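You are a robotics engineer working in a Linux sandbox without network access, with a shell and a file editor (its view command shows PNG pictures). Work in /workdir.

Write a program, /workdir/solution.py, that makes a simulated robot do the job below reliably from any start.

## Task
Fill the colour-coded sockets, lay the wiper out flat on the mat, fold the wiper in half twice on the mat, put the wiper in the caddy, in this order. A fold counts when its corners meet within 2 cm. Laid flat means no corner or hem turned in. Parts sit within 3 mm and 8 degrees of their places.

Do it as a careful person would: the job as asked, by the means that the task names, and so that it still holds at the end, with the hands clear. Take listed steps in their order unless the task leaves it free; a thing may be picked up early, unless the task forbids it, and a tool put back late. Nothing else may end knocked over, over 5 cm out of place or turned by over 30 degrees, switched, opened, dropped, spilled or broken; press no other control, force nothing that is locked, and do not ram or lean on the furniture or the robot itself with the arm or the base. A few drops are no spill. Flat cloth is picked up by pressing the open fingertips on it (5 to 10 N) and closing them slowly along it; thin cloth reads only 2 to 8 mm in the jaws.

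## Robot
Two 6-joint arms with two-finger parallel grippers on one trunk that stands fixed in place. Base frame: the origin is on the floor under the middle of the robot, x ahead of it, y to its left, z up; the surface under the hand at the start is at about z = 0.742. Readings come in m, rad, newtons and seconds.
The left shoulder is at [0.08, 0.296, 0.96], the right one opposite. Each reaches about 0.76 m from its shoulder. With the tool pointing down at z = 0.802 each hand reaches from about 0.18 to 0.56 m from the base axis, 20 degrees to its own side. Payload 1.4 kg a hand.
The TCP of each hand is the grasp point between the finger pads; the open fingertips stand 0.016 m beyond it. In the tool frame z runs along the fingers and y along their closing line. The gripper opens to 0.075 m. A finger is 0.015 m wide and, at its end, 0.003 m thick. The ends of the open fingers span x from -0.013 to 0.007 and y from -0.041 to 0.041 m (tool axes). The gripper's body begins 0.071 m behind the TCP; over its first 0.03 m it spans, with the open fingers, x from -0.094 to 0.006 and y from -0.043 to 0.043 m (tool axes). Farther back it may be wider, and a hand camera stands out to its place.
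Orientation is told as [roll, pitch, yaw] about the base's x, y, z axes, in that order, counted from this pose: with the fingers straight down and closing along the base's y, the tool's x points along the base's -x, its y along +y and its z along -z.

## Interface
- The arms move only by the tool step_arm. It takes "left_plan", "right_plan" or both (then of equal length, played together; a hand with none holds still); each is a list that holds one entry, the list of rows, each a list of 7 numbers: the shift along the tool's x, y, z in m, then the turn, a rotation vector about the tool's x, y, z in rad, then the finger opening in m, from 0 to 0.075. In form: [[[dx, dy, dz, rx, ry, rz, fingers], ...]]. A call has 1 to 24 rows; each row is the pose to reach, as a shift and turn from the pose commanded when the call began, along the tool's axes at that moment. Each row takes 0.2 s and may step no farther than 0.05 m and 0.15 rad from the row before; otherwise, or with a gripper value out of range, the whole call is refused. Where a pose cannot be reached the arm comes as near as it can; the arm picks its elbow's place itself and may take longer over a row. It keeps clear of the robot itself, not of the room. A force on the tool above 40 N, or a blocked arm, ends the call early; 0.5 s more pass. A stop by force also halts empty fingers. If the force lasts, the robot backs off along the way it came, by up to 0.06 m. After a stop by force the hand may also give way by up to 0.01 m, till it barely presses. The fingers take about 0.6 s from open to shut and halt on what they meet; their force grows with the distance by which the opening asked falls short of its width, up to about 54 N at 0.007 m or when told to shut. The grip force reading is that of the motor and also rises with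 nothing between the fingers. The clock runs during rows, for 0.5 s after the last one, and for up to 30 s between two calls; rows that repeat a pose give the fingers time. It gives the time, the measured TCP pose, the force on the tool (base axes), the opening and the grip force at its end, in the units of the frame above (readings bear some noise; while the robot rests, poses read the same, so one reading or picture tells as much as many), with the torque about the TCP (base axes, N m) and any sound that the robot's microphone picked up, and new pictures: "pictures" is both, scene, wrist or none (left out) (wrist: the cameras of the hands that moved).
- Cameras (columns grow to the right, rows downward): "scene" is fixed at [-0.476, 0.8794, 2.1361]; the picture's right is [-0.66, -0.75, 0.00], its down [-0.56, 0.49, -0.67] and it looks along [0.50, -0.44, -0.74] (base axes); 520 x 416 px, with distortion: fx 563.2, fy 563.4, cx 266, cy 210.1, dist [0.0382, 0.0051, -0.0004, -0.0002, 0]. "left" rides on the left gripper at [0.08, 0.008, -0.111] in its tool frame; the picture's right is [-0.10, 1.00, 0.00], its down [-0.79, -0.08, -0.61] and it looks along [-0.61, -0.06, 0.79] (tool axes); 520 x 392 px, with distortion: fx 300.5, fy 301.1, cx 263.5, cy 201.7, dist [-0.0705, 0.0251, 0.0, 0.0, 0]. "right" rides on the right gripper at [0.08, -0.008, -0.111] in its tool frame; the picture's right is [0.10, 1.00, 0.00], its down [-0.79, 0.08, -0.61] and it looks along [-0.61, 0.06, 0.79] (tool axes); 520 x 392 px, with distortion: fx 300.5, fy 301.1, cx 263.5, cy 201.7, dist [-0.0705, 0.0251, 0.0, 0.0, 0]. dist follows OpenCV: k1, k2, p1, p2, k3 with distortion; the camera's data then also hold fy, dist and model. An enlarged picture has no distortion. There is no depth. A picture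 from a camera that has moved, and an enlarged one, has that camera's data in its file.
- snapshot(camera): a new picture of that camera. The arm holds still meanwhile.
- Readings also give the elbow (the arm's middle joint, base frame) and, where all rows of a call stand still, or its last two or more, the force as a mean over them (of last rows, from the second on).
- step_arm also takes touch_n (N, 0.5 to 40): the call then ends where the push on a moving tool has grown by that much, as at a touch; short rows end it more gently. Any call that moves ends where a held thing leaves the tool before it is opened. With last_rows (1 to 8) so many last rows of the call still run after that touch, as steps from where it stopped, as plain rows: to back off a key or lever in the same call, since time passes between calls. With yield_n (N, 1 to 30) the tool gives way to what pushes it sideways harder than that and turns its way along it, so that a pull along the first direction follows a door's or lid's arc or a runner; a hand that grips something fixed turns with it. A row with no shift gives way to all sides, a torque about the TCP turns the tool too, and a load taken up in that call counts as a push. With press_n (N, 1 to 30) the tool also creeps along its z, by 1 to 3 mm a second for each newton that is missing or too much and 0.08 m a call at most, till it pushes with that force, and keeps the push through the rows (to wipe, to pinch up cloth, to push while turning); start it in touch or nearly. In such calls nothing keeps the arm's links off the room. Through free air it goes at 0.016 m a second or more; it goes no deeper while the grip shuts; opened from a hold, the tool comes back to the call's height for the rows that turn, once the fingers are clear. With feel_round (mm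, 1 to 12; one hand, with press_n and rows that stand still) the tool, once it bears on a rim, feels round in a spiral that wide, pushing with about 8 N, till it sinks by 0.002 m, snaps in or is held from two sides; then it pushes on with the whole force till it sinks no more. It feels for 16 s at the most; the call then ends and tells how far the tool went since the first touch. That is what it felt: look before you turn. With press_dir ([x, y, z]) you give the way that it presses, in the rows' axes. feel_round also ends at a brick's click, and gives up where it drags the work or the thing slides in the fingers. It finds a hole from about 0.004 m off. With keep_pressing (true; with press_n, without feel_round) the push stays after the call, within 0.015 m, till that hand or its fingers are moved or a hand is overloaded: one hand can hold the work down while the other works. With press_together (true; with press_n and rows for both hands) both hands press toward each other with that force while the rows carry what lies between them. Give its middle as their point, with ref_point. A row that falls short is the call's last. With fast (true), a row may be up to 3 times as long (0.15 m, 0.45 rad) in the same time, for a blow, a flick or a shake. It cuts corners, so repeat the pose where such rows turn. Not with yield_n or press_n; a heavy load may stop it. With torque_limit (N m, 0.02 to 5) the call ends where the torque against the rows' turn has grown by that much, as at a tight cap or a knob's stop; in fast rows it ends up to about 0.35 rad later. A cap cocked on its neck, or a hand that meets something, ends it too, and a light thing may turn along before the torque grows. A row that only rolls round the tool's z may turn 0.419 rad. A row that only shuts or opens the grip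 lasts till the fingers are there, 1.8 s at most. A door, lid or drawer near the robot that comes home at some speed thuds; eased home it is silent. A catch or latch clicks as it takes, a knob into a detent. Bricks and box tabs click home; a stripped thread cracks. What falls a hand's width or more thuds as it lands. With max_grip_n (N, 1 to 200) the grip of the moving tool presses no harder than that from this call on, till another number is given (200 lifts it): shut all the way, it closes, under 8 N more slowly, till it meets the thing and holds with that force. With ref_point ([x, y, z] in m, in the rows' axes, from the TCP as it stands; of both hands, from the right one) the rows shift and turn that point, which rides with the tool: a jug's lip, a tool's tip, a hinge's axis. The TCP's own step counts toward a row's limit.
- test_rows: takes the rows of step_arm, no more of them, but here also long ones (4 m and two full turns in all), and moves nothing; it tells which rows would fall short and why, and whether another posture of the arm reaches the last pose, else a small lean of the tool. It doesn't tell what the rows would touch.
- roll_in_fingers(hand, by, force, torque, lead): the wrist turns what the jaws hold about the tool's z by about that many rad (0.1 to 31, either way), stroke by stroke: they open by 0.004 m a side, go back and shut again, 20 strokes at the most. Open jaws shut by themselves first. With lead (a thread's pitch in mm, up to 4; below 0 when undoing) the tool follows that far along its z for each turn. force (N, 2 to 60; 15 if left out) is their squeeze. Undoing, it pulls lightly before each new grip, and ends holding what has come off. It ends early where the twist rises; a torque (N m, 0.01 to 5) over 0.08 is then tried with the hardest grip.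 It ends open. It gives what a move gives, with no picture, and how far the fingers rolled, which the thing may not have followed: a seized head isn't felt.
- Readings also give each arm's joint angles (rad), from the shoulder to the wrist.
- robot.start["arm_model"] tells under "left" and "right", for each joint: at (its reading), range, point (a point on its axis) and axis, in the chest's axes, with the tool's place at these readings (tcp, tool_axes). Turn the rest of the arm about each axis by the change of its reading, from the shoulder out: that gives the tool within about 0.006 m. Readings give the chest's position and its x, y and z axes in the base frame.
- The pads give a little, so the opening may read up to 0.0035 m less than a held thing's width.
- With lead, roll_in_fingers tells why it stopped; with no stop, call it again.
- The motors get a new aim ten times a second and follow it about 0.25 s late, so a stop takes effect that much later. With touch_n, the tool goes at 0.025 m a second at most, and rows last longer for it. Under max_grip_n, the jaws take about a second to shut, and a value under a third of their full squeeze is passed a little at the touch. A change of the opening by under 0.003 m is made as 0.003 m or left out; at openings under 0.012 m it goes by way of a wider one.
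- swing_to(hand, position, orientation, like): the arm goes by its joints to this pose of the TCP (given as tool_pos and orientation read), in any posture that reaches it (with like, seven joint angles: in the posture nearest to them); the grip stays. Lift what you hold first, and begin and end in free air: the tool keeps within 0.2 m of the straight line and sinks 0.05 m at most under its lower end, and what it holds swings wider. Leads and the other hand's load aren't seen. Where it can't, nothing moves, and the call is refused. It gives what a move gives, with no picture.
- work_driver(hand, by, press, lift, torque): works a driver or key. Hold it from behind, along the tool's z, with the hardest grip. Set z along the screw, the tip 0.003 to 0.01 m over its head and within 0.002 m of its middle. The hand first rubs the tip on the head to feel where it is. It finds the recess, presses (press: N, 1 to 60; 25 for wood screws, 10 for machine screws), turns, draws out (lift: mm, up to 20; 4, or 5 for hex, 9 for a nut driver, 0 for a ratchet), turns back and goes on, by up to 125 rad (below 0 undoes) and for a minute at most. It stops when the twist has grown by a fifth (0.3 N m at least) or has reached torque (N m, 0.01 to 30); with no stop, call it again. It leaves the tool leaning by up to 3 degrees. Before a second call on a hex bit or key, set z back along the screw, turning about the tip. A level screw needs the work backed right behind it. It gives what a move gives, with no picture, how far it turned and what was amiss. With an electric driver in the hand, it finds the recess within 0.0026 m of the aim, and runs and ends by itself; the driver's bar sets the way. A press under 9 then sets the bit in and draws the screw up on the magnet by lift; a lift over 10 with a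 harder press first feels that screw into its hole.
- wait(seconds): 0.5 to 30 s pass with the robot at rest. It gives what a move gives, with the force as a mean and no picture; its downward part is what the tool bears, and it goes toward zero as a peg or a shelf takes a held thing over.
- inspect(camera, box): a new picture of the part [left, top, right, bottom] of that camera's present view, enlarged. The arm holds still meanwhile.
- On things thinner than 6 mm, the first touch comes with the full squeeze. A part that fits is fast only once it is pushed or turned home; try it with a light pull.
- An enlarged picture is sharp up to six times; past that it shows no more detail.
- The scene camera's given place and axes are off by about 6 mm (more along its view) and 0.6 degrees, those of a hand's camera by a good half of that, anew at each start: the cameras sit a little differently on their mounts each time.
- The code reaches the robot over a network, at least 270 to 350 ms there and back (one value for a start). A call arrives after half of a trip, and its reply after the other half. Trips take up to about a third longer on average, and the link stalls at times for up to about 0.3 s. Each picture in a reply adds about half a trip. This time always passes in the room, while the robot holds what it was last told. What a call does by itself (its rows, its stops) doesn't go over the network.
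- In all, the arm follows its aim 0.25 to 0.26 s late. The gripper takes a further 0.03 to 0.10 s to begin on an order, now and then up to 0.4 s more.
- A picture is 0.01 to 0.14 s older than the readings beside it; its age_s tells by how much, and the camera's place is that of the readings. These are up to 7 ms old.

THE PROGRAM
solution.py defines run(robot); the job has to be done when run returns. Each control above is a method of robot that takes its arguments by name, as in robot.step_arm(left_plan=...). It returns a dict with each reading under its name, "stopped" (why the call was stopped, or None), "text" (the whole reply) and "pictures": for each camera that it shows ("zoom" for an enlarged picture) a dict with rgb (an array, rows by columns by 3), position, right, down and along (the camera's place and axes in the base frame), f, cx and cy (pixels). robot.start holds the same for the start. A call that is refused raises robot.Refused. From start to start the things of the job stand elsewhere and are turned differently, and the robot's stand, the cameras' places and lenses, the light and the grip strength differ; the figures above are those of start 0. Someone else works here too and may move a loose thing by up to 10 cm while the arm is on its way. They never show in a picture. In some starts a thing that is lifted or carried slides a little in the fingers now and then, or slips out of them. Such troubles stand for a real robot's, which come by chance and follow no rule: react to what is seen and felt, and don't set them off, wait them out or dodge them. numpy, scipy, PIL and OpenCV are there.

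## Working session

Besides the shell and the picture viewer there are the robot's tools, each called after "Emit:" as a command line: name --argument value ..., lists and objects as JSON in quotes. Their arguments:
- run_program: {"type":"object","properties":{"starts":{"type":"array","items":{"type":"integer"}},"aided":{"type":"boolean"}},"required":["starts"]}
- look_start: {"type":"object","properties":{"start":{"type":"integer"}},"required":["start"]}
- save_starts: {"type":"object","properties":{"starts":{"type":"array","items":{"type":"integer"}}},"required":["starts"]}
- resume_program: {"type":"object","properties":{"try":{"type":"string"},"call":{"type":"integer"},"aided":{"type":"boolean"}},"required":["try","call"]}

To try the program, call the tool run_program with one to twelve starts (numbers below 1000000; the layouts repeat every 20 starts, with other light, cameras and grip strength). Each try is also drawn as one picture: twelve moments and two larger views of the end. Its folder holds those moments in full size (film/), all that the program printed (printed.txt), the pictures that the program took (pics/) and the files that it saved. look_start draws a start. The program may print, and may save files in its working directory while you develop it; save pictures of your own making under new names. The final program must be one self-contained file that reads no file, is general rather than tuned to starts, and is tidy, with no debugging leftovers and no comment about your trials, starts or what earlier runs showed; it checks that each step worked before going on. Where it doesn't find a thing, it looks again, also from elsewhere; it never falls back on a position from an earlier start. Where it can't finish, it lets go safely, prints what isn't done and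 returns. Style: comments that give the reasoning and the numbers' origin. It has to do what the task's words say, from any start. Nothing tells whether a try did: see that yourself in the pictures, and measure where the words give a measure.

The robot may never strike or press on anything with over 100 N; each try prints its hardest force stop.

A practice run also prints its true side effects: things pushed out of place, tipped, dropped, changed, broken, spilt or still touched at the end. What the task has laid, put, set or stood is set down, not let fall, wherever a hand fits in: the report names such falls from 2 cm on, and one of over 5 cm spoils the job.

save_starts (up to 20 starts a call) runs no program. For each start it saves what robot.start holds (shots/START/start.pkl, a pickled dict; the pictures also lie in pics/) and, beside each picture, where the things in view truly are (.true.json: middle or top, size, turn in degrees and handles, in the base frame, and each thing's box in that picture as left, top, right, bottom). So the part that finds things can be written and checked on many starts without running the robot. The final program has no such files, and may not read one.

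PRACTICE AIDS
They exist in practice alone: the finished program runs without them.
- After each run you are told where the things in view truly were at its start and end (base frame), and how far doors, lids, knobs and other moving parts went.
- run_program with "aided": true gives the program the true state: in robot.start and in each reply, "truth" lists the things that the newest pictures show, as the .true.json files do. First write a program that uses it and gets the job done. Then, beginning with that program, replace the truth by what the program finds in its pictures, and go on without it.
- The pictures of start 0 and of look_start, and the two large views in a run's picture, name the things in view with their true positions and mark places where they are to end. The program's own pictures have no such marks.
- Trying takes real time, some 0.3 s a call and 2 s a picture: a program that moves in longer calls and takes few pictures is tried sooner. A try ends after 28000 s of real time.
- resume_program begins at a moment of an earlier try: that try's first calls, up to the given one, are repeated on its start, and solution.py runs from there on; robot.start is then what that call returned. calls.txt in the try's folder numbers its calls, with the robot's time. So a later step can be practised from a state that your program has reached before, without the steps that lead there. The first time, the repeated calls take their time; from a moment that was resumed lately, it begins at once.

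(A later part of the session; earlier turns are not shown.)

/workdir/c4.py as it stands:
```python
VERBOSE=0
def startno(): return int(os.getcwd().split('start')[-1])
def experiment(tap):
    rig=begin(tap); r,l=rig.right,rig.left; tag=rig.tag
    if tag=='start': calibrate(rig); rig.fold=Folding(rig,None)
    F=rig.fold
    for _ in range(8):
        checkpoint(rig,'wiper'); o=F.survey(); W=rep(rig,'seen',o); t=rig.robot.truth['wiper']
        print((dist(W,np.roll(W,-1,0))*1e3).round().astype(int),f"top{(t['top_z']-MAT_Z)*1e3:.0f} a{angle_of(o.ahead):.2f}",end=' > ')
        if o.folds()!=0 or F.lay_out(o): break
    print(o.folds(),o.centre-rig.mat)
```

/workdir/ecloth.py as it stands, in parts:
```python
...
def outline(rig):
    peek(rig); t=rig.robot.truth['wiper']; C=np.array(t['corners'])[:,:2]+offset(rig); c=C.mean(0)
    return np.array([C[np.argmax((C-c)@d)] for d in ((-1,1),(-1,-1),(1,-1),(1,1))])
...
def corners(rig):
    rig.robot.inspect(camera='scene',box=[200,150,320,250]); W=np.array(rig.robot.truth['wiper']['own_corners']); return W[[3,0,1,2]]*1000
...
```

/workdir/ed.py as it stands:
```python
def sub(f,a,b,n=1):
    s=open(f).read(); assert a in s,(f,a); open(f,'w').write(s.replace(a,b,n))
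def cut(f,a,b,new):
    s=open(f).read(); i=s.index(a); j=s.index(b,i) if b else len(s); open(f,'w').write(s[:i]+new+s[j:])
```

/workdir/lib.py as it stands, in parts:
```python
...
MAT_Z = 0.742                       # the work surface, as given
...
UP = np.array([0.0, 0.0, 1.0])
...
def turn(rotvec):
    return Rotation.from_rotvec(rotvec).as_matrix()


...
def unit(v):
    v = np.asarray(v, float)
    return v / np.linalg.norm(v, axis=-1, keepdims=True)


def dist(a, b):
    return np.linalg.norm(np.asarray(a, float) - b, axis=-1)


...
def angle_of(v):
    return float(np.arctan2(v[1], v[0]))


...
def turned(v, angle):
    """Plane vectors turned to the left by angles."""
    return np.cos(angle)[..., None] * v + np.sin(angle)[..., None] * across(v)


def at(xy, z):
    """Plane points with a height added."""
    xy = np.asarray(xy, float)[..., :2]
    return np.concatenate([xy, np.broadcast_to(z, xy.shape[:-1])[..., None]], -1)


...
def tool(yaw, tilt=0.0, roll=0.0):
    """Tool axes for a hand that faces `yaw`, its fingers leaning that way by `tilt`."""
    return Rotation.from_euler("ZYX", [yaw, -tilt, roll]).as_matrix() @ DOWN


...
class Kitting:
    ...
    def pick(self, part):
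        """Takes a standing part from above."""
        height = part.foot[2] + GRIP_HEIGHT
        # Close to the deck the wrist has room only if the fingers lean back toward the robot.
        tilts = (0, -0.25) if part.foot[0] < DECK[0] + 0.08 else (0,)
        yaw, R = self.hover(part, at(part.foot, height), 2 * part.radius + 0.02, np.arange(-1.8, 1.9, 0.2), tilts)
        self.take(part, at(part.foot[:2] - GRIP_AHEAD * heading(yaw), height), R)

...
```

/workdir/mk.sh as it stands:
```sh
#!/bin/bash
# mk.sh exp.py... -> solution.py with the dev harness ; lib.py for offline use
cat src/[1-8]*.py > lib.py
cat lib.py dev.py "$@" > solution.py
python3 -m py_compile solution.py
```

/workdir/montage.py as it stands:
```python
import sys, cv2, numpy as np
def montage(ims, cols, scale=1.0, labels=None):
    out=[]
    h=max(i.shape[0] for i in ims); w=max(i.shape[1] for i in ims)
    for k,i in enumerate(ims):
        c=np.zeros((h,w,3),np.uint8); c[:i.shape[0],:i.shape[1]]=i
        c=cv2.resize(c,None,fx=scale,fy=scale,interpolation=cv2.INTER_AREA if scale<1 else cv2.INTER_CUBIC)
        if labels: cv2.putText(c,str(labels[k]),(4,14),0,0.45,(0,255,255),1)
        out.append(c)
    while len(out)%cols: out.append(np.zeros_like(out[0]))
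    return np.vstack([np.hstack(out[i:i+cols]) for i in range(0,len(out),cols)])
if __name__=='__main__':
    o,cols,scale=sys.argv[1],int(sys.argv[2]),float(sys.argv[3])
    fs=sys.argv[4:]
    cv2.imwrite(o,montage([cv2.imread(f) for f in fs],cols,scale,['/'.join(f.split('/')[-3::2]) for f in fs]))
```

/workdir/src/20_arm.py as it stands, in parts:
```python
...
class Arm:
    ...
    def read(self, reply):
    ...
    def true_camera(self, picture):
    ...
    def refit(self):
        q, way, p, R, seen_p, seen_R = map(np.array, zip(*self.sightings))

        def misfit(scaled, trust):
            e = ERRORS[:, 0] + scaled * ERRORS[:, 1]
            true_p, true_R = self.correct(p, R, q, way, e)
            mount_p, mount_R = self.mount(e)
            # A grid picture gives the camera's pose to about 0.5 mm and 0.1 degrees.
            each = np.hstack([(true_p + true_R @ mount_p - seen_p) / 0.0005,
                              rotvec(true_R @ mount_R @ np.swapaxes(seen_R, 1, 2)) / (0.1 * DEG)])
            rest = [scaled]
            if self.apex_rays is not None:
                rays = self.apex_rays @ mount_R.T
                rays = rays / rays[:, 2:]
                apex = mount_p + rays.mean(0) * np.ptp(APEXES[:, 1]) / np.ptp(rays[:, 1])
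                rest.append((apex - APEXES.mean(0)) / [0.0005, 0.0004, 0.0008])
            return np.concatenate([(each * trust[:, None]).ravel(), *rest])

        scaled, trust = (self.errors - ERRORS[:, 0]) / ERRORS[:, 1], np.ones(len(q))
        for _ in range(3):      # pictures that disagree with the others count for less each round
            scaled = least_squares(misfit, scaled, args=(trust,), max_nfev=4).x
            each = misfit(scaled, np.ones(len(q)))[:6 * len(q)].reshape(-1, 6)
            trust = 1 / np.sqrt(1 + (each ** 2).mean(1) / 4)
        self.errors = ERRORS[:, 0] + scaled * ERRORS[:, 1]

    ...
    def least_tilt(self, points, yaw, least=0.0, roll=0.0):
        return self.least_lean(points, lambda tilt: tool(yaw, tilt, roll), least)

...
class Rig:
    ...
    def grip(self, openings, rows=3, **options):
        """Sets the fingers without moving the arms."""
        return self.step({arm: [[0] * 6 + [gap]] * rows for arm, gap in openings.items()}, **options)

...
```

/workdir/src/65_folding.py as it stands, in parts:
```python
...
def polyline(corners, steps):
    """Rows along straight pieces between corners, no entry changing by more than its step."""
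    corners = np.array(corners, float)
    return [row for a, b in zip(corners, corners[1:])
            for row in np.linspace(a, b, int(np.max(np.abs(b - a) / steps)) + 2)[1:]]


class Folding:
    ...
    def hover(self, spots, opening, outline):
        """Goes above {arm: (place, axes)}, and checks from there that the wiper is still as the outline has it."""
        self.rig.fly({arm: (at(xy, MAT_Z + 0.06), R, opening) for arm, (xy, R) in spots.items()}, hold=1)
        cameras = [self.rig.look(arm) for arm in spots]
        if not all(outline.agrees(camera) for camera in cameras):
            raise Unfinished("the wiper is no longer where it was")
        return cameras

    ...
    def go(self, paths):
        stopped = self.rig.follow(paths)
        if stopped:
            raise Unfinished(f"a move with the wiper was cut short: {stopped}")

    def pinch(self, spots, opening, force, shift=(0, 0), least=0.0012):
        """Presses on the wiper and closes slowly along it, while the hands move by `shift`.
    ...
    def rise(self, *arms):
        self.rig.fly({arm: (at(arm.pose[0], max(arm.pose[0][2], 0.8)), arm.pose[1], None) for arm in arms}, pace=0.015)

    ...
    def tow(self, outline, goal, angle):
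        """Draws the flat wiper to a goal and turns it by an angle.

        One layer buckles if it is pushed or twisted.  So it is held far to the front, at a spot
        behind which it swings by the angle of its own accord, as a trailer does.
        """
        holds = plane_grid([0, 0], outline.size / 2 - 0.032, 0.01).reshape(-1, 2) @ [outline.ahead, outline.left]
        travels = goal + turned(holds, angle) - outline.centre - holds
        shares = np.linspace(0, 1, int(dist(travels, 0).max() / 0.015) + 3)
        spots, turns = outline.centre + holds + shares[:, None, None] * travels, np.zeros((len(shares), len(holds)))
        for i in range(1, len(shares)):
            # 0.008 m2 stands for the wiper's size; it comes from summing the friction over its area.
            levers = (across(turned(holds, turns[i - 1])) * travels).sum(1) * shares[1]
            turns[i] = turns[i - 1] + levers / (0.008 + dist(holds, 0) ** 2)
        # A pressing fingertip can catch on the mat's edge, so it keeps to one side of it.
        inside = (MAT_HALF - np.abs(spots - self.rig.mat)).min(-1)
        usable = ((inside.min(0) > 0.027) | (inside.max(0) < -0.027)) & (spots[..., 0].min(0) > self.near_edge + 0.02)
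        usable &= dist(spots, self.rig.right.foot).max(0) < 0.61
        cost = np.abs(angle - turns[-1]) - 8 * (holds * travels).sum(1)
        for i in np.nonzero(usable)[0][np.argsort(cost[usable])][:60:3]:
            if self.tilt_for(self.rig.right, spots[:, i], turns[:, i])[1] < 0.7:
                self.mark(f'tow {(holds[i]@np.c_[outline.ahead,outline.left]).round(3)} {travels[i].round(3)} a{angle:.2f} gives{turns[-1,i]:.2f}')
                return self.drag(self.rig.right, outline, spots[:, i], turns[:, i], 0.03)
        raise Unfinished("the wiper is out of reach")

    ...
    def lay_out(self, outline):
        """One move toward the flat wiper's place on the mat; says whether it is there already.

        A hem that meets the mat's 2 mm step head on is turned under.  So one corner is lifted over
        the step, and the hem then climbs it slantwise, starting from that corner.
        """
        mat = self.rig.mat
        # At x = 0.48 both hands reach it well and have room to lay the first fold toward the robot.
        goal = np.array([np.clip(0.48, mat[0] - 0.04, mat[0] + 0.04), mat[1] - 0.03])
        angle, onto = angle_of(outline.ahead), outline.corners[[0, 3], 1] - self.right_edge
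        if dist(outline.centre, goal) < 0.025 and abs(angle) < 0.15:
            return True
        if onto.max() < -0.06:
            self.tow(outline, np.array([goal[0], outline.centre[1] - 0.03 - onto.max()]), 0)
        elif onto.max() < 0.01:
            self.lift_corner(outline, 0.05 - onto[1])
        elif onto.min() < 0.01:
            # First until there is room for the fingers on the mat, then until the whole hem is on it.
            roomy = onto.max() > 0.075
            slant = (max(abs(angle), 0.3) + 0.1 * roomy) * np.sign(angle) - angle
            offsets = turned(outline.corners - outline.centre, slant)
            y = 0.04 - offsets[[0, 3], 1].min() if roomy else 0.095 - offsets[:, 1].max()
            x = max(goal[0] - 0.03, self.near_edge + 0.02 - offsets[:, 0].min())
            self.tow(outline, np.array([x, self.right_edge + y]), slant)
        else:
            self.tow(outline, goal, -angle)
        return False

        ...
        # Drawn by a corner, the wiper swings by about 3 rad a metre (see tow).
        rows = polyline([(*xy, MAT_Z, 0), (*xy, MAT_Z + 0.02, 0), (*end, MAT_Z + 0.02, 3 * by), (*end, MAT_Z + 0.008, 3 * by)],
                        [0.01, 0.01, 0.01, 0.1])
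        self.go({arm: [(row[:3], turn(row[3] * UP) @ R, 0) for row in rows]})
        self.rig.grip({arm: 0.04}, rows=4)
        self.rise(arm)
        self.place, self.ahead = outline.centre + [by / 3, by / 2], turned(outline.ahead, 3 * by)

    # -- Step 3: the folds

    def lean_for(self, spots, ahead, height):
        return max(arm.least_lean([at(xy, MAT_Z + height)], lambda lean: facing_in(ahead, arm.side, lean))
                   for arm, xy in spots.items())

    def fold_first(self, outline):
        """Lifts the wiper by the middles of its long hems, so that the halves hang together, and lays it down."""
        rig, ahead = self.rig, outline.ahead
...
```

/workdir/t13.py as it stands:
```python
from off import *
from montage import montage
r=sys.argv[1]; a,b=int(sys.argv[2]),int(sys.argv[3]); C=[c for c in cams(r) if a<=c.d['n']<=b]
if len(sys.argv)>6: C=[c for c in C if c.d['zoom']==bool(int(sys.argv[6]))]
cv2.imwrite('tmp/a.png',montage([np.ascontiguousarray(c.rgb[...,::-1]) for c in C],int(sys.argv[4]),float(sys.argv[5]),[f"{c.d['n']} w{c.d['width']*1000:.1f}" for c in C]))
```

```bash
cd /workdir; cat > e1.py <<'E'
from ed import *
f='src/20_arm.py'
s=open(f).read(); i=s.index('        for _ in range(3):\n            if box is None:')
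open(f,'w').write(s[:i]+'''        if arm.q[2] < 0.75:     # a picture is older than its pose, and a nearly straight arm swings on for a second
            arm.read(self.robot.wait(seconds=1.2))
        if box is None:
            return arm.true_camera(self.robot.snapshot(camera=arm.name)["pictures"][arm.name])
        return arm.true_camera(self.robot.inspect(camera=arm.name, box=[int(v) for v in box])["pictures"]["zoom"])
''')
f='src/65_folding.py'
sub(f,"        cost = np.abs(angle - turns[-1]) - 8 * (holds * travels).sum(1)\n",
"""        lead = (holds * unit(travels)).sum(1)
        cost = np.abs(angle - turns[-1]) - 8 * lead * dist(travels, 0) + 20 * np.maximum(0.03 - lead, 0)
""")
cut(f,"        if onto.max() < -0.06:\n","    # -- Step 3: the folds",'''
        def slanted(least, x, pick, depth):
            """Tows until the hem slants by `least`, with the corner that `pick` picks so deep on the mat."""
            slant = np.copysign(max(abs(angle), least), angle) - angle
            offsets = turned(outline.corners - outline.centre, slant)
            self.tow(outline, np.array([max(x, self.near_edge + 0.02 - offsets[:, 0].min()),
                                        self.right_edge + depth - pick(offsets[[0, 3], 1])]), slant)

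        if onto.min() > 0.01:
            self.tow(outline, goal, -angle)
        elif onto.max() > 0.075:        # there is room for the fingers on the mat
            slanted(max(abs(angle), 0.3) + 0.1, outline.centre[0], min, 0.04)
        elif onto.max() > 0.004:
            slanted(0.3, outline.centre[0], max, 0.095)
        elif onto.max() < -0.06 or onto.min() > -0.03 or outline.corners[:, 0].min() < self.near_edge + 0.03:
            slanted(0.15, goal[0], max, -0.025)
        else:
            self.lift_corner(outline, outline.corners[3 * onto.argmax()], 0.07 - onto.max())
        return False

    def lift_corner(self, outline, corner, by):
        """Pinches a corner up and draws it to the left, and the rest of the wiper after it."""
        arm, yaw = self.rig.right, angle_of(outline.ahead)
        side = np.sign((corner - outline.centre) @ outline.ahead)
        xy = corner - 0.018 * side * outline.ahead - 0.028 * outline.left
        end, swing = xy + [0, by + 0.015], 2.5 * side * by      # rad a metre: see tow
        R = tool(yaw, arm.least_tilt([at(xy, MAT_Z), at(end, MAT_Z + 0.06)], yaw))
        self.hover({arm: (xy, R)}, 0.04, outline)
        self.pinch({arm: (xy, R)}, 0.04, 7)
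        rows = polyline([(*xy, 0, 0), (*xy, 0.02, 0), (*end, 0.02, swing), (*end, 0.008, swing)], [0.01, 0.01, 0.01, 0.1])
        self.go({arm: [(at(row, MAT_Z + row[2]), turn(row[3] * UP) @ R, 0) for row in rows]})
        self.rig.grip({arm: 0.04}, rows=4)
        self.rise(arm)
        self.place, self.ahead = outline.centre + [side * by / 3, by / 2], turned(outline.ahead, swing)

''')
sub(f,"self.near_edge + 0.02 - offsets[:, 0].min()),\n                                        self.right","self.near_edge + 0.02 - offsets[:, 0].min()),\n                                        self.right")
sub(f,"outline.corners[:, 0].min() < self.near_edge + 0.03:","outline.centre[0] < goal[0] - 0.04:")
E
python3 e1.py; ./mk.sh cdev.py c4.py
```

```text
(no output)
```

Emit:
run_program --starts '[4,6,11,12,19,9,16]' --aided true

```text
start 4: the program ran to its end; ended at 139 s after 97 calls; force stops 0; side effects: none; picture: runs/094_start4/film.png
truly, at the start (base frame, m): oil dropper middle [0.351, 0.219, 0.782], turned -93.0 degrees; tip brush middle [0.422, 0.38, 0.776], turned -21.0 degrees; green gauge middle [0.35, 0.3, 0.773], turned 33.0 degrees; red gauge middle [0.314, 0.163, 0.773], turned -167.0 degrees; wax stick middle [0.316, 0.418, 0.771], turned 86.0 degrees; wiper middle [0.536, -0.504, 0.741], its own corners [[0.338, -0.429, 0.742], [0.418, -0.684, 0.742], [0.74, -0.583, 0.741], [0.652, -0.319, 0.743]], 99% lying open; mat top [0.52, -0.12, 0.742], turned -90.0 degrees; caddy top [0.588, 0.225, 0.744], turned -90.0 degrees; caddy middle [0.56, 0.225, 0.752], turned -90.0 degrees
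truly, at the end (base frame, m): oil dropper middle [0.351, 0.219, 0.782], turned -93.0 degrees; tip brush middle [0.422, 0.38, 0.776], turned -21.0 degrees; green gauge middle [0.35, 0.3, 0.773], turned 33.0 degrees; red gauge middle [0.314, 0.163, 0.773], turned -167.0 degrees; wax stick middle [0.316, 0.418, 0.771], turned 86.0 degrees; wiper middle [0.487, -0.153, 0.743], its own corners [[0.316, -0.023, 0.744], [0.328, -0.3, 0.744], [0.66, -0.284, 0.743], [0.65, -0.007, 0.743]], 100% lying open; mat top [0.52, -0.12, 0.742], turned -90.0 degrees; caddy top [0.588, 0.225, 0.744], turned -90.0 degrees; caddy middle [0.56, 0.225, 0.752], turned -90.0 degrees
[267 337 278 333] top8 a0.32 > [275 333 278 336] top2 a0.29 > [274 335 279 334] top2 a0.45 > [277 332 277 334] top3 a0.05 > 0 [-0.0338 -0.033 ]

start 6: the program ran to its end; ended at 144 s after 97 calls; force stops 0; side effects: none; picture: runs/094_start6/film.png
truly, at the start (base frame, m): oil dropper middle [0.244, 0.164, 0.782], turned 41.0 degrees; tip brush middle [0.238, 0.301, 0.776], turned 38.0 degrees; green gauge middle [0.215, 0.439, 0.773], turned 8.0 degrees; red gauge middle [0.207, 0.246, 0.773], turned 94.0 degrees; wax stick middle [0.314, 0.366, 0.771], turned -113.0 degrees; wiper middle [0.442, -0.488, 0.741], its own corners [[0.296, -0.335, 0.742], [0.258, -0.599, 0.742], [0.592, -0.647, 0.741], [0.627, -0.371, 0.741]], 99% lying open; mat top [0.42, -0.12, 0.742], turned -90.0 degrees; caddy top [0.488, 0.225, 0.744], turned -90.0 degrees; caddy middle [0.46, 0.225, 0.752], turned -90.0 degrees
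truly, at the end (base frame, m): oil dropper middle [0.244, 0.164, 0.782], turned 41.0 degrees; tip brush middle [0.238, 0.301, 0.776], turned 38.0 degrees; green gauge middle [0.215, 0.439, 0.773], turned 8.0 degrees; red gauge middle [0.207, 0.246, 0.773], turned 94.0 degrees; wax stick middle [0.314, 0.366, 0.771], turned -113.0 degrees; wiper middle [0.452, -0.154, 0.743], its own corners [[0.295, -0.01, 0.743], [0.277, -0.281, 0.744], [0.61, -0.304, 0.743], [0.631, -0.026, 0.743]], 100% lying open; mat top [0.42, -0.12, 0.742], turned -90.0 degrees; caddy top [0.488, 0.225, 0.744], turned -90.0 degrees; caddy middle [0.46, 0.225, 0.752], turned -90.0 degrees; leaflet middle [0.769, -0.04, 0.873], turned -90.0 degrees
truly, parts that move: spares box lid flap turns from 90 (shut) to 0 (open) degrees: 0 at the start, 0 to 0 on the way, 0 at the end
[267 337 278 333] top7 a-0.13 > [269 338 278 331] top10 a-0.37 > [274 335 277 336] top8 a-0.50 > [272 334 279 336] top9 a-0.06 > 0 [ 0.033  -0.0342]

start 11: the program ran to its end; ended at 218 s after 145 calls; force stops 0; side effects: none; picture: runs/094_start11/film.png
truly, at the start (base frame, m): oil dropper middle [0.296, 0.458, 0.782], turned 135.0 degrees; tip brush middle [0.296, 0.29, 0.776], turned 40.0 degrees; green gauge middle [0.285, 0.353, 0.773], turned -71.0 degrees; red gauge middle [0.377, 0.485, 0.773], turned -61.0 degrees; wax stick middle [0.456, 0.438, 0.771], turned -56.0 degrees; wiper middle [0.389, -0.453, 0.741], its own corners [[0.229, -0.315, 0.742], [0.217, -0.582, 0.74], [0.554, -0.597, 0.741], [0.561, -0.319, 0.741]], 99% lying open; mat top [0.47, -0.07, 0.742], turned -90.0 degrees; caddy top [0.538, 0.275, 0.744], turned -90.0 degrees; caddy middle [0.51, 0.275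, 0.752], turned -90.0 degrees
truly, at the end (base frame, m): oil dropper middle [0.296, 0.458, 0.782], turned 135.0 degrees; tip brush middle [0.296, 0.29, 0.776], turned 40.0 degrees; green gauge middle [0.285, 0.353, 0.773], turned -71.0 degrees; red gauge middle [0.377, 0.485, 0.773], turned -61.0 degrees; wax stick middle [0.456, 0.438, 0.771], turned -56.0 degrees; wiper middle [0.484, -0.098, 0.743], its own corners [[0.322, 0.045, 0.743], [0.311, -0.231, 0.744], [0.65, -0.242, 0.743], [0.657, 0.034, 0.743]], 100% lying open; mat top [0.47, -0.07, 0.742], turned -90.0 degrees; caddy middle [0.51, 0.275, 0.752], turned -90.0 degrees
[267 337 278 332] top7 a-0.03 > [275 337 279 333] top3 a-0.14 > [269 338 279 333] top11 a-0.43 > [275 336 277 338] top7 a-0.68 > [274 334 278 338] top8 a-0.79 > [274 333 279 337] top8 a-0.18 > [276 339 276 335] top7 a-0.03 > 0 [ 0.0135 -0.0275]

start 12: the program ran to its end; ended at 127 s after 81 calls; force stops 0; side effects: none; picture: runs/094_start12/film.png
truly, at the start (base frame, m): oil dropper middle [0.37, 0.428, 0.782], turned -7.0 degrees; tip brush middle [0.31, 0.383, 0.776], turned -170.0 degrees; green gauge middle [0.318, 0.448, 0.773], turned -103.0 degrees; red gauge middle [0.246, 0.38, 0.773], turned 104.0 degrees; wax stick middle [0.295, 0.314, 0.771], turned -47.0 degrees; wiper middle [0.513, -0.455, 0.741], its own corners [[0.334, -0.343, 0.742], [0.362, -0.609, 0.742], [0.698, -0.572, 0.741], [0.663, -0.296, 0.741]], 99% lying open; mat top [0.47, -0.07, 0.742], turned -90.0 degrees; caddy top [0.538, 0.275, 0.744], turned -90.0 degrees; caddy middle [0.51, 0.275, 0.752], turned -90.0 degrees
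truly, at the end (base frame, m): oil dropper middle [0.37, 0.428, 0.782], turned -7.0 degrees; tip brush middle [0.31, 0.383, 0.776], turned -170.0 degrees; green gauge middle [0.318, 0.448, 0.773], turned -103.0 degrees; red gauge middle [0.246, 0.38, 0.773], turned 104.0 degrees; wax stick middle [0.295, 0.314, 0.771], turned -47.0 degrees; wiper middle [0.552, -0.292, 0.742], its own corners [[0.342, -0.248, 0.744], [0.469, -0.492, 0.742], [0.765, -0.335, 0.741], [0.633, -0.115, 0.743]], 100% lying open; mat top [0.47, -0.07, 0.742], turned -90.0 degrees; caddy middle [0.51, 0.275, 0.752], turned -90.0 degrees; leaflet middle [0.819, 0.01, 0.873], turned -90.0 degrees
[267 338 278 332] top8 a0.12 > [277 337 250 327] top17 a0.38 > [275 335 257 320] top12 a0.47 > None [ 0.0812 -0.2191]

start 19: the program ran to its end; ended at 172 s after 111 calls; force stops 0; side effects: none; picture: runs/094_start19/film.png
truly, at the start (base frame, m): oil dropper middle [0.256, 0.283, 0.782], turned -114.0 degrees; tip brush middle [0.244, 0.187, 0.776], turned -59.0 degrees; green gauge middle [0.305, 0.443, 0.773], turned 87.0 degrees; red gauge middle [0.252, 0.375, 0.773], turned 92.0 degrees; wax stick middle [0.228, 0.452, 0.771], turned 92.0 degrees; wiper middle [0.401, -0.454, 0.741], its own corners [[0.279, -0.281, 0.742], [0.203, -0.537, 0.742], [0.527, -0.633, 0.741], [0.601, -0.365, 0.741]], 99% lying open; mat top [0.42, -0.07, 0.742], turned -90.0 degrees; caddy top [0.488, 0.275, 0.744], turned -90.0 degrees; caddy middle [0.46, 0.275, 0.752], turned -90.0 degrees
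truly, at the end (base frame, m): oil dropper middle [0.256, 0.283, 0.782], turned -114.0 degrees; tip brush middle [0.244, 0.187, 0.776], turned -59.0 degrees; green gauge middle [0.305, 0.443, 0.773], turned 87.0 degrees; red gauge middle [0.252, 0.375, 0.773], turned 92.0 degrees; wax stick middle [0.228, 0.452, 0.771], turned 92.0 degrees; wiper middle [0.446, -0.099, 0.743], its own corners [[0.298, 0.056, 0.743], [0.263, -0.215, 0.744], [0.594, -0.26, 0.743], [0.633, 0.015, 0.743]], 100% lying open; mat top [0.42, -0.07, 0.742], turned -90.0 degrees; caddy top [0.488, 0.275, 0.744], turned -90.0 degrees; caddy middle [0.46, 0.275, 0.752], turned -90.0 degrees; leaflet middle [0.769, 0.01, 0.873], turned -90.0 degrees
[267 338 278 333] top8 a-0.27 > [275 335 270 332] top4 a-0.28 > [270 338 279 332] top10 a-0.52 > [276 336 277 337] top7 a-0.68 > [273 334 278 337] top8 a-0.13 > 0 [ 0.027  -0.0292]

start 9: the program ran to its end; ended at 135 s after 96 calls; force stops 0; side effects: none; picture: runs/094_start9/film.png
truly, at the start (base frame, m): oil dropper middle [0.262, 0.407, 0.782], turned 38.0 degrees; tip brush middle [0.276, 0.184, 0.776], turned 167.0 degrees; green gauge middle [0.277, 0.276, 0.773], turned 56.0 degrees; red gauge middle [0.284, 0.132, 0.773], turned 52.0 degrees; wax stick middle [0.342, 0.405, 0.771], turned -91.0 degrees; wiper middle [0.468, -0.446, 0.742], its own corners [[0.275, -0.359, 0.742], [0.339, -0.618, 0.742], [0.667, -0.537, 0.741], [0.595, -0.268, 0.743]], 99% lying open; mat top [0.47, -0.12, 0.742], turned -90.0 degrees; caddy top [0.538, 0.225, 0.744], turned -90.0 degrees; caddy middle [0.51, 0.225, 0.752], turned -90.0 degrees
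truly, at the end (base frame, m): oil dropper middle [0.262, 0.407, 0.782], turned 38.0 degrees; tip brush middle [0.276, 0.184, 0.776], turned 167.0 degrees; green gauge middle [0.277, 0.276, 0.773], turned 56.0 degrees; red gauge middle [0.284, 0.132, 0.773], turned 52.0 degrees; wax stick middle [0.342, 0.405, 0.771], turned -91.0 degrees; wiper middle [0.47, -0.154, 0.743], its own corners [[0.31, -0.011, 0.744], [0.299, -0.287, 0.744], [0.631, -0.3, 0.743], [0.645, -0.023, 0.743]], 100% lying open; mat top [0.47, -0.12, 0.742], turned -90.0 degrees; caddy top [0.538, 0.225, 0.744], turned -90.0 degrees; caddy middle [0.51, 0.225, 0.752], turned -90.0 degrees
[267 338 278 333] top7 a0.25 > [275 334 277 336] top2 a0.30 > [275 335 277 335] top2 a0.44 > [276 332 277 335] top3 a-0.04 > 0 [-0.0012 -0.035 ]

start 16: the program ran to its end; ended at 132 s after 95 calls; force stops 0; side effects: none; picture: runs/094_start16/film.png
truly, at the start (base frame, m): oil dropper middle [0.355, 0.349, 0.782], turned -24.0 degrees; tip brush middle [0.338, 0.209, 0.776], turned -52.0 degrees; green gauge middle [0.349, 0.287, 0.773], turned 39.0 degrees; red gauge middle [0.325, 0.49, 0.773], turned -51.0 degrees; wax stick middle [0.395, 0.424, 0.771], turned 179.0 degrees; wiper middle [0.516, -0.388, 0.742], its own corners [[0.324, -0.298, 0.742], [0.384, -0.558, 0.742], [0.713, -0.482, 0.741], [0.646, -0.212, 0.743]], 99% lying open; mat top [0.52, -0.07, 0.742], turned -90.0 degrees; caddy top [0.588, 0.275, 0.744], turned -90.0 degrees; caddy middle [0.56, 0.275, 0.752], turned -90.0 degrees
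truly, at the end (base frame, m): oil dropper middle [0.355, 0.349, 0.782], turned -24.0 degrees; tip brush middle [0.338, 0.209, 0.776], turned -52.0 degrees; green gauge middle [0.349, 0.287, 0.773], turned 39.0 degrees; red gauge middle [0.325, 0.49, 0.773], turned -51.0 degrees; wax stick middle [0.395, 0.424, 0.771], turned 179.0 degrees; wiper middle [0.476, -0.104, 0.743], its own corners [[0.319, 0.043, 0.744], [0.302, -0.233, 0.744], [0.634, -0.253, 0.743], [0.653, 0.024, 0.743]], 100% lying open; mat top [0.52, -0.07, 0.742], turned -90.0 degrees; caddy top [0.588, 0.275, 0.744], turned -90.0 degrees; caddy middle [0.56, 0.275, 0.752], turned -90.0 degrees
[267 338 278 333] top8 a0.24 > [275 333 278 335] top2 a0.27 > [276 334 278 335] top2 a0.39 > [277 333 278 335] top4 a-0.06 > 0 [-0.0447 -0.034 ]
```

```bash
cd /workdir; grep -v CP runs/094_start12/trace.txt | cut -c1-210; python3 t13.py 094_start12 56 81 4 .75 0
```

```text
47 seen t66 [[323,-338,0],[351,-604,0],[687,-567,-1],[652,-291,-1]] top8 w75.0,75.0 | size[339 271] flaw4 [5 3 3 4] err[2 4 4 3] uns3 folds0
64 seen t101 [[337,-306,0],[439,-564,0],[750,-434,-1],[648,-206,1]] top17 w75.0,75.0 | size[337 273] flaw16 [ 6  3  2 15] err[ 3  3  0 22] uns0 folds0
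65 tow [0.073 0.106] [-0.013  0.095] a0.10 gives0.14 t101 [[337,-306,0],[439,-564,0],[750,-434,-1],[648,-206,1]] top17 w75.0,75.0
81 seen t126 [[331,-243,2],[458,-487,0],[754,-330,-1],[622,-110,1]] top12 w75.0,74.6 | size[335 270] flaw22 [ 5  2  3 18] err[ 2 12  4 27] uns0 foldsNone
```

View /workdir/tmp/a.png

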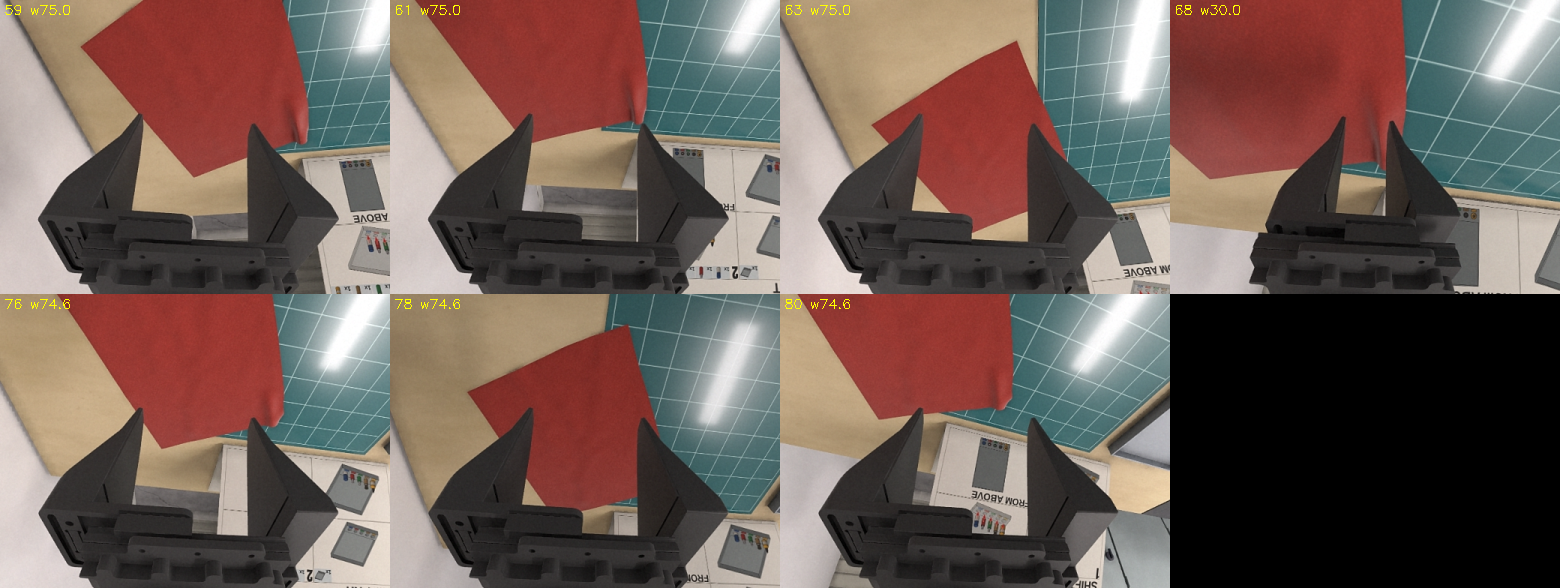

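```bash
cd /workdir; cat src/55_kitting.py
```

```text
# ---------------------------------------------------------------------------------------------
# Step 1: the parts go into their sockets, by the left hand
# ---------------------------------------------------------------------------------------------

GRIP_HEIGHT = 0.029     # fingertips above a part's foot: 9 mm are left over the strip when it is home
GRIP_AHEAD = 0.004      # the pads' middle lies this far ahead of the fingertips' line
ABOVE_PARTS = 0.85      # fingertips at this height clear the tallest part, even in its socket


class Kitting:
    def __init__(self, rig):
        self.rig, self.arm = rig, rig.left
        self.parts, self.caddy = kit(), Caddy()
        self.held = None        # the part in the fingers,
        self.in_hand = None     # and its foot and axis in their frame
        self.glimpses = []      # pictures from places where a part was not as expected
        self.chance = np.random.default_rng(0)

    def floor_at(self, xy):
        if self.caddy.within(CADDY_BOX, xy):
            return TRAY_Z if self.caddy.within(TRAY_BOX, xy) else STRIP_Z
        return MAT_Z if (np.abs(xy[:2] - self.rig.mat) < MAT_HALF).all() else TABLE_Z

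    def things(self, but=None):
        """Points on the parts, to keep clear of."""
        return np.reshape([part.surface() for part in self.parts if part is not but and part.foot is not None], (-1, 3))

    def survey(self):
        """Finds the caddy and all the parts; if some are missing, it looks from more places."""
        arm, caddy = self.arm, self.caddy
        cameras, self.glimpses = self.glimpses, []
        rounds = [[(0.2, 0.3, 0.95, 0), (0.31, 0.37, 0.95, 0), (0.39, 0.3, 0.94, 0)],
                  [(0.3, 0.15, 0.95, -0.9), (0.22, 0.2, 0.94, -1.5), (0.24, 0.46, 0.94, 1.1), (0.37, 0.45, 0.94, 0.6)],
                  [(0.42, 0.1, 0.93, -0.4), (0.3, -0.03, 0.94, -0.9), (0.22, 0.4, 0.9, -1.2), (0.46, 0.36, 0.9, 0)]]
        for views in rounds:
            for x, y, z, yaw in views:
                p = np.array([x, y, z])
                self.rig.fly({arm: (p, tool(yaw, arm.least_tilt([p], yaw)), OPEN)}, hold=1)
                cameras.append(self.rig.look(arm))
            if not (any([caddy.sight(camera) for camera in cameras]) if caddy.slots else caddy.read_code(cameras)):
                continue
            for part in self.parts:
                part.seated = self.in_socket(part, cameras)
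                home = at(caddy.socket(part), TRAY_Z), UP
                part.foot, part.axis = home if part.seated else part.locate(cameras, self.floor_at)
            # A part that seems to lie may only be seen badly, so that calls for the second round too.
            if all(part.foot is not None and (part.axis[2] > 0.7 or len(cameras) > 5) for part in self.parts):
                return
        if caddy.slots is None:
            raise Unfinished("the caddy's sockets are nowhere to be seen")

    def in_socket(self, part, cameras):
        """Whether pictures show a part standing sunk in its socket."""
        foot, votes = at(self.caddy.socket(part), TRAY_Z), []
        for camera in cameras:
            # Standing on the strip instead, it would show 2 cm higher and longer.
            match, in_view, _ = part.sunk().overlap(camera, foot, UP)
            votes.append(in_view * np.array([1, match, part.overlap(camera, at(foot, STRIP_Z), UP)[0]]))
        seen, home, proud = np.sum(votes, axis=0)
        # Seated parts give 0.45 to 0.85, one that lies across its socket up to 0.5.  What was felt decides between.
        return home > 0.35 * seen - 0.01 if part.seated else home > max(0.55 * seen, 0.3, proud - 0.08 * seen)

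    def close_up(self, point, half=110):
        """An enlarged picture round a point."""
        half = np.array([half, 0.75 * half])
        middle = np.clip(self.arm.camera_at(*self.arm.pose).pixel(point), half, self.arm.lens.clear.shape[::-1] - half)
        return self.rig.look(self.arm, np.r_[middle - half, middle + half])

    def hover(self, part, tips, opening, yaws, tilts):
        """Goes above a part, turned for an easy grip with a free view, and finds it anew from there."""
        arm, others, options = self.arm, self.things(part), []
        above = at(tips, ABOVE_PARTS)
        for yaw in yaws:
            for tilt in {arm.least_tilt([tips, above], yaw, least) for least in tilts}:
                R = tool(yaw, tilt)
                eye = arm.camera_at(above, R).p
                past_deck = np.interp(DECK[1], [TABLE_Z, eye[2]], [tips[0] - part.radius, eye[0]]) - DECK[0]
                room = min([hand_room(tips + up * UP, R, opening, others) for up in (0, 0.02, 0.04)] + [0.012])
                if tilt < 0.46:
                    # Chance decides between equals, so a second try is not the same as the first.
                    options.append((200 * room + 20 * min(past_deck, 0) - 2 * abs(tilt) - 0.1 * abs(yaw - 0.3)
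                                    + 0.3 * self.chance.random() * part.mishaps, yaw, tilt))
        for _, yaw, tilt in sorted(options, reverse=True):
            R = tool(yaw, tilt)
            if self.rig.allows(arm, [(above, R), (tips - [0.006, 0, 0], R)]):
                self.rig.fly({arm: (above, R, opening)}, hold=1)
                self.find_again(part)
                return yaw, R
        raise Unfinished(f"the {part.name} is out of reach")

    def find_again(self, part):
        score, foot, axis = part.refined(self.close_up(part.foot + part.middle * part.axis), part.foot, part.axis, 0.015)
        self.note = round(score, 2)
        if score < 0.45:
            self.glimpses = [self.rig.look(self.arm)]
            raise Unfinished(f"the {part.name} is no longer where it was")
        part.foot, part.axis = foot, axis

    def take(self, part, tips, R):
        """Goes straight down round a part and grips it.  The arm's lag, read part way, is made up for."""
        arm = self.arm
        lag = np.zeros(2)
        for height in (0.045, 0.02, -0.001):
            self.rig.fly({arm: (tips + at(lag, height), R, None)}, pace=0.015)
            lag += 0.7 * (tips - arm.pose[0])[:2]
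        self.rig.grip({arm: 0.0})
        if not -0.005 < arm.width - 2 * part.radius < 0.002:        # the pads give by up to 3.5 mm
            raise Unfinished(f"the fingers didn't close on the {part.name}")
        p, R = arm.pose
        # The fingers have pushed it to the middle between them and squared it to their pads.
        self.held, self.in_hand = part, (R.T @ (part.foot - p) * [1, 0, 1], unit(R.T @ part.axis * [1, 0, 1]))

    def holding(self, foot, yaw):
        """The hand's pose that holds the part upright with its foot at a place."""
        in_hand, axis = self.in_hand
        R = tool(yaw, np.arctan2(-axis[0], -axis[2]))
        return foot - R @ in_hand, R, 0.0

    def held_pose(self):
        p, R = self.arm.pose
        return p + R @ self.in_hand[0], R @ self.in_hand[1]

    def check_hold(self, stopped):
        part = self.held
        if self.arm.width < part.radius:
            self.held = None
            raise Unfinished(f"the {part.name} slipped from the fingers")
        if stopped:
            raise Unfinished(f"a move with the {part.name} was cut short: {stopped}")

    def carry(self, goal):
        """Takes the hand to a pose, with the held part no higher than the things on the way call for."""
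        part, start, others = self.held, self.arm.pose, self.things(self.held)
        count = int(max(dist(start[0][:2], goal[0][:2]) / 0.012, np.linalg.norm(rotvec(start[1].T @ goal[1])) / 0.1))
        poses = [between(start, goal, share) for share in np.linspace(0, 1, count + 2)]
        for p, R in poses:
            ends = p + (self.in_hand[0] + [[0], [0.5 * part.height], [part.height]] * self.in_hand[1]) @ R.T
            lowest = ends[:, 2].min() - part.radius * np.hypot(*(R @ self.in_hand[1])[:2])
            floor = STRIP_Z if self.caddy.within(CADDY_BOX, ends, 0.035).any() else MAT_Z
            below = dist(others[:, None, :2], ends[:, :2]).min(1) < part.radius + 0.012
            p[2] += others[below, 2].max(initial=floor) + 0.012 - lowest
            while hand_room(p, R, 2 * part.radius, others) < 0.007:
                p[2] += 0.005
        heights = ndimage.maximum_filter1d([p[2] for p, _ in poses], 3)
        corners = [start] + [(at(p, z), R) for (p, R), z in zip(poses, heights)] + [goal]
        path = [(*between(a, b, share), 0.0) for a, b in zip(corners, corners[1:])
                for share in np.linspace(0, 1, int(dist(a[0], b[0]) / 0.018) + 2)[1:]]
        self.check_hold(self.rig.follow({self.arm: path}))

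    def set_down(self, goal):
        """Carries the held part to where the hand at this pose rests it on its floor, and lets go."""
        arm, part = self.arm, self.held
        p, R = goal[:2]
        self.carry((p + 0.012 * UP, R))
        self.check_hold(self.rig.move({arm: (p - 0.003 * UP, R, 0.0)}, pace=0.006))
        foot, axis = self.held_pose()
        part.foot, part.axis = foot, UP if axis[2] > 0.7 else unit(at(axis, 0))
        self.let_go(0.016)

    def let_go(self, spare):
        arm = self.arm
        self.rig.grip({arm: 2 * self.held.radius + spare})
        self.held = None
        self.rise()

    def rise(self):
        """Straight up until the fingers are clear of everything."""
        p, R = self.arm.pose
        if p[2] < ABOVE_PARTS - 0.005:
            self.rig.fly({self.arm: (at(p, ABOVE_PARTS), R, None)}, pace=0.02)

    def sight_socket(self):
        """Measures the caddy from close by, and returns the picture."""
        caddy = self.caddy
        camera = self.close_up(at(caddy.socket(self.held), STRIP_Z + 0.005), 130)

        def labels():
            return fit_edges(camera, caddy.wire, [*caddy.origin, caddy.yaw], [0.004, 0.004, 0.02], [0.004, 0.002, 0.001])

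        caddy.sight(camera)
        x, share = labels()
        if share < 0.5 and caddy.sight(self.rig.look(self.arm)):
            x, share = labels()
        if share < 0.5:
            raise Unfinished("the caddy is no longer where it was")
        caddy.origin, caddy.yaw = x[:2], x[2]
        return camera

    def sight_hold(self, camera, slid):
        """Measures how the part now sits in the fingers, given how far it is known to have slid up."""
        part, (p, R), (foot, axis) = self.held, self.arm.pose, self.held_pose()

        def pose(x):    # slid along itself, swung about the closing line, and shifted across the pads
            swung = turn(R[:, 1] * x[1]) @ axis
            return foot + 0.036 * (axis - swung) + x[0] * swung + x[2] * R[:, 1] + x[3] * np.cross(R[:, 1], axis), swung

        def fit(slide, swing, spread):
            return fit_edges(camera, lambda x: part.wire(camera, *pose(x)), [slide, swing, 0, 0], spread,
                             [0.003, 0.0015, 0.001])

        # One picture hardly tells a slide from a shift, so the part is taken to sit as before while that fits.
        y, share = fit(slid, 0, [0.0002, 0.01, 0.0007, 0.002])
        if share < 0.65:
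            guesses = [(slide, swing) for slide in (0, -0.005, -0.01) for swing in (0, 0.15, -0.15)] + [(-0.015, 0)]
            other, better = max((fit(*guess, [0.003, 0.05, 0.0007, 0.001]) for guess in guesses), key=lambda fit: fit[1])
            if better > share + 0.12:
                y, share = other, better
        if share < 0.4:
            raise Unfinished(f"the {part.name} has shifted too far in the fingers")
        foot, axis = pose(y)
        self.in_hand = R.T @ (foot - p), R.T @ axis
        self.note = round(share, 2), (y * [1000, 57, 1000, 1000]).round(1).tolist()

    def insert(self, part):
        """Puts the held part into its socket, which has only 0.8 mm to spare on each side."""
        arm, caddy = self.arm, self.caddy
        # Turned by 0.9 rad toward the empty side, the fingers pass in front of the neighbour.
        options = []
        for yaw in caddy.yaw + np.arange(-1.2, 1.3, 0.15):
            p, R, _ = self.holding(at(caddy.socket(part), TRAY_Z), yaw)
            room = min(hand_room(p, R, 2 * part.radius + 0.006, self.things(part)), 0.007)
            options.append((room + 0.1 * min(arm.ease(at(p, ABOVE_PARTS), R), 0.05) - 1e-4 * abs(yaw - 0.3), yaw))
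        yaw = max(options)[1]

        def go(offset, *heights):
            """Takes the foot through heights over the rim; returns how far it then is from the socket's mouth."""
            poses = [self.holding(at(caddy.socket(part) + offset, STRIP_Z + height), yaw) for height in heights]
            self.check_hold(self.rig.follow({arm: poses}))
            return self.held_pose()[0] - at(caddy.socket(part), STRIP_Z)

        slid = 0.0
        for attempt in range(8):
            # Over the dark hole the foot's edge wouldn't show, so it is measured over the tray's edge.
            self.carry(self.holding(at(caddy.socket(part) + 0.028 * heading(caddy.yaw), STRIP_Z + 0.016), yaw)[:2])
            self.sight_hold(self.sight_socket(), slid)
            # If measuring twice hasn't helped, the aim goes round the measured place.
            aim = 0.0012 * heading(2.4 * attempt) * (attempt > 1)
            go(0.014 * heading(caddy.yaw), 0.016)
            lag = aim - go(aim, 0.016, 0.016, 0.011, 0.006)[:2]
            self.sight_socket()
            # Friction leaves the hand a millimetre or two off, but alike each time it comes down alike.
            descent, T = (0.012, 0.012, 0.008, 0.004), []
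            for _ in range(4):
                miss = aim - go(aim + lag, *descent, 0.001)[:2]
                T.append((miss * 1000).round(1).tolist())
                if dist(miss, 0) < 0.0005:
                    break
                lag += 0.8 * miss
            else:
                go(aim + lag, *descent)
            # Pressed on the rim with 6 N, the soft arm still reads 3 to 5 mm deep; in the hole, 10 or more.
            end = go(aim + lag, -0.002, -0.005, -0.009, -0.013)
            depth = -end[2]
            self.trace.append((self.note, T, (end * 1000).round(1).tolist()))
            if depth > 0.008 and -go(aim + lag, -0.018, -0.023)[2] > 0.016:
                part.foot, part.axis, part.seated = at(caddy.socket(part), TRAY_Z), UP, True
                self.let_go(0.006)
                part.seated = self.in_socket(part, [self.rig.look(arm)])
                return
            slid = depth - 0.004 if abs(depth - 0.004) > 0.002 else 0.0
            go(aim + lag, 0.0, 0.008, 0.016)
        raise Unfinished(f"the {part.name} won't go into its socket")

    def pick(self, part):
        """Takes a standing part from above."""
        height = part.foot[2] + GRIP_HEIGHT
        # Close to the deck the wrist has room only if the fingers lean back toward the robot.
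        tilts = (0, -0.25) if part.foot[0] < DECK[0] + 0.08 else (0,)
        yaw, R = self.hover(part, at(part.foot, height), 2 * part.radius + 0.02, np.arange(-1.8, 1.9, 0.2), tilts)
        self.take(part, at(part.foot[:2] - GRIP_AHEAD * heading(yaw), height), R)

    def free_spot(self):
        """A place on the mat, in easy reach and away from the parts."""
        spots = [np.array([x, self.rig.mat[1] + y]) for x in self.rig.mat[0] - np.array([0.1, 0.15]) for y in (0.1, 0.03)]
        return max(spots, key=lambda spot: dist(self.things(self.held)[:, :2], spot).min(initial=0.12))

    def stand_up(self, part):
        """Stands a fallen part on its foot.  That takes room, so it is first laid out on the mat."""
        arm, opening = self.arm, 2 * part.radius + 0.016

        def tips(height):
            return part.foot + 0.031 * part.axis + (height - part.radius) * UP

        def nearest(yaw):
            return yaw + wrap(angle_of(part.axis) - yaw, np.pi)

        along = wrap(angle_of(part.axis) + np.array([0, np.pi]))
        yaw, R = self.hover(part, tips(0.004), opening, along, (0,))
        self.take(part, tips(0.004), turn((nearest(yaw) - yaw) * UP) @ R)
        # Facing across its arm, the hand can lean far forward and far back.
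        spot, (_, R) = self.free_spot(), arm.pose
        sideways = arm.outward(spot) + np.pi / 2
        facing = sideways if part.axis[:2] @ heading(yaw) < 0 else sideways - np.pi
        self.carry((at(arm.pose[0], arm.pose[0][2] + 0.012), R))
        halfway = turn(wrap(arm.outward(spot) - yaw) * UP) @ R
        self.carry((at(spot, MAT_Z + 0.02), halfway))
        self.set_down((at(spot, MAT_Z + 0.004), turn(wrap(facing - yaw) * UP) @ R))

        # Gripped with the fingers leaning 45 degrees toward its foot, it is upright when they lean as far back.
        self.rig.fly({arm: (at(spot, ABOVE_PARTS), tool(arm.outward(spot)), opening)})
        self.rig.fly({arm: (at(spot, ABOVE_PARTS), tool(sideways), opening)}, hold=1)
        part.foot[2] = MAT_Z + part.radius
        self.find_again(part)
        yaw = nearest(sideways)
        self.rig.fly({arm: (tips(0.06), tool(yaw, 0.78), opening)})
        self.take(part, tips(0.008), tool(yaw, 0.78))
        upright = self.holding(at(spot, MAT_Z), yaw)
        for goal in ((tips(0.055), arm.pose[1], 0.0), (upright[0] + 0.02 * UP, *upright[1:])):
            self.check_hold(self.rig.move({arm: goal}, pace=0.015))
        self.set_down(upright)
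        part.foot[2] = MAT_Z
        self.rig.fly({arm: (at(spot, ABOVE_PARTS), tool(yaw), None)})

    def recover(self):
        """After a mishap: stands or lays what is still held on the mat, and gets the hand clear."""
        arm = self.arm
        if self.held and arm.width > self.held.radius:
            p, R = arm.pose
            foot, axis = self.held_pose()
            lowest = foot[2] - self.held.radius * np.hypot(*axis[:2])
            self.set_down((at(self.free_spot(), MAT_Z + p[2] - lowest), R))
        self.held = None
        if arm.width > 0.003:
            self.rig.grip({arm: min(arm.width + 0.007, OPEN)})
        self.rise()
        self.rig.robot.wait(seconds=2)      # a fallen part has to come to rest

    def run(self):
        self.trace = []
        self.survey()
        while True:
            left = [part for part in self.parts if not part.seated]
            # Along the row, so that each part has a neighbour on one side only; a troublesome one waits.
            part = min(left, key=lambda part: (part.mishaps // 5, self.caddy.slots[part.colour]), default=None)
            if part is None:
                return
            if part.mishaps >= 8:
                raise Unfinished("not in their sockets: " + ", ".join(part.name for part in left))
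            try:
                if part.foot is None:
                    raise Unfinished(f"the {part.name} is nowhere to be seen")
                if part.axis[2] < 0.7:
                    self.stand_up(part)
                self.pick(part)
                self.insert(part)
                if not part.seated:
                    raise Unfinished(f"the {part.name} doesn't show in its socket")
            except Unfinished as mishap:
                print(f"trying again: {mishap}")
                part.mishaps += 1
                self.recover()
                self.survey()
```

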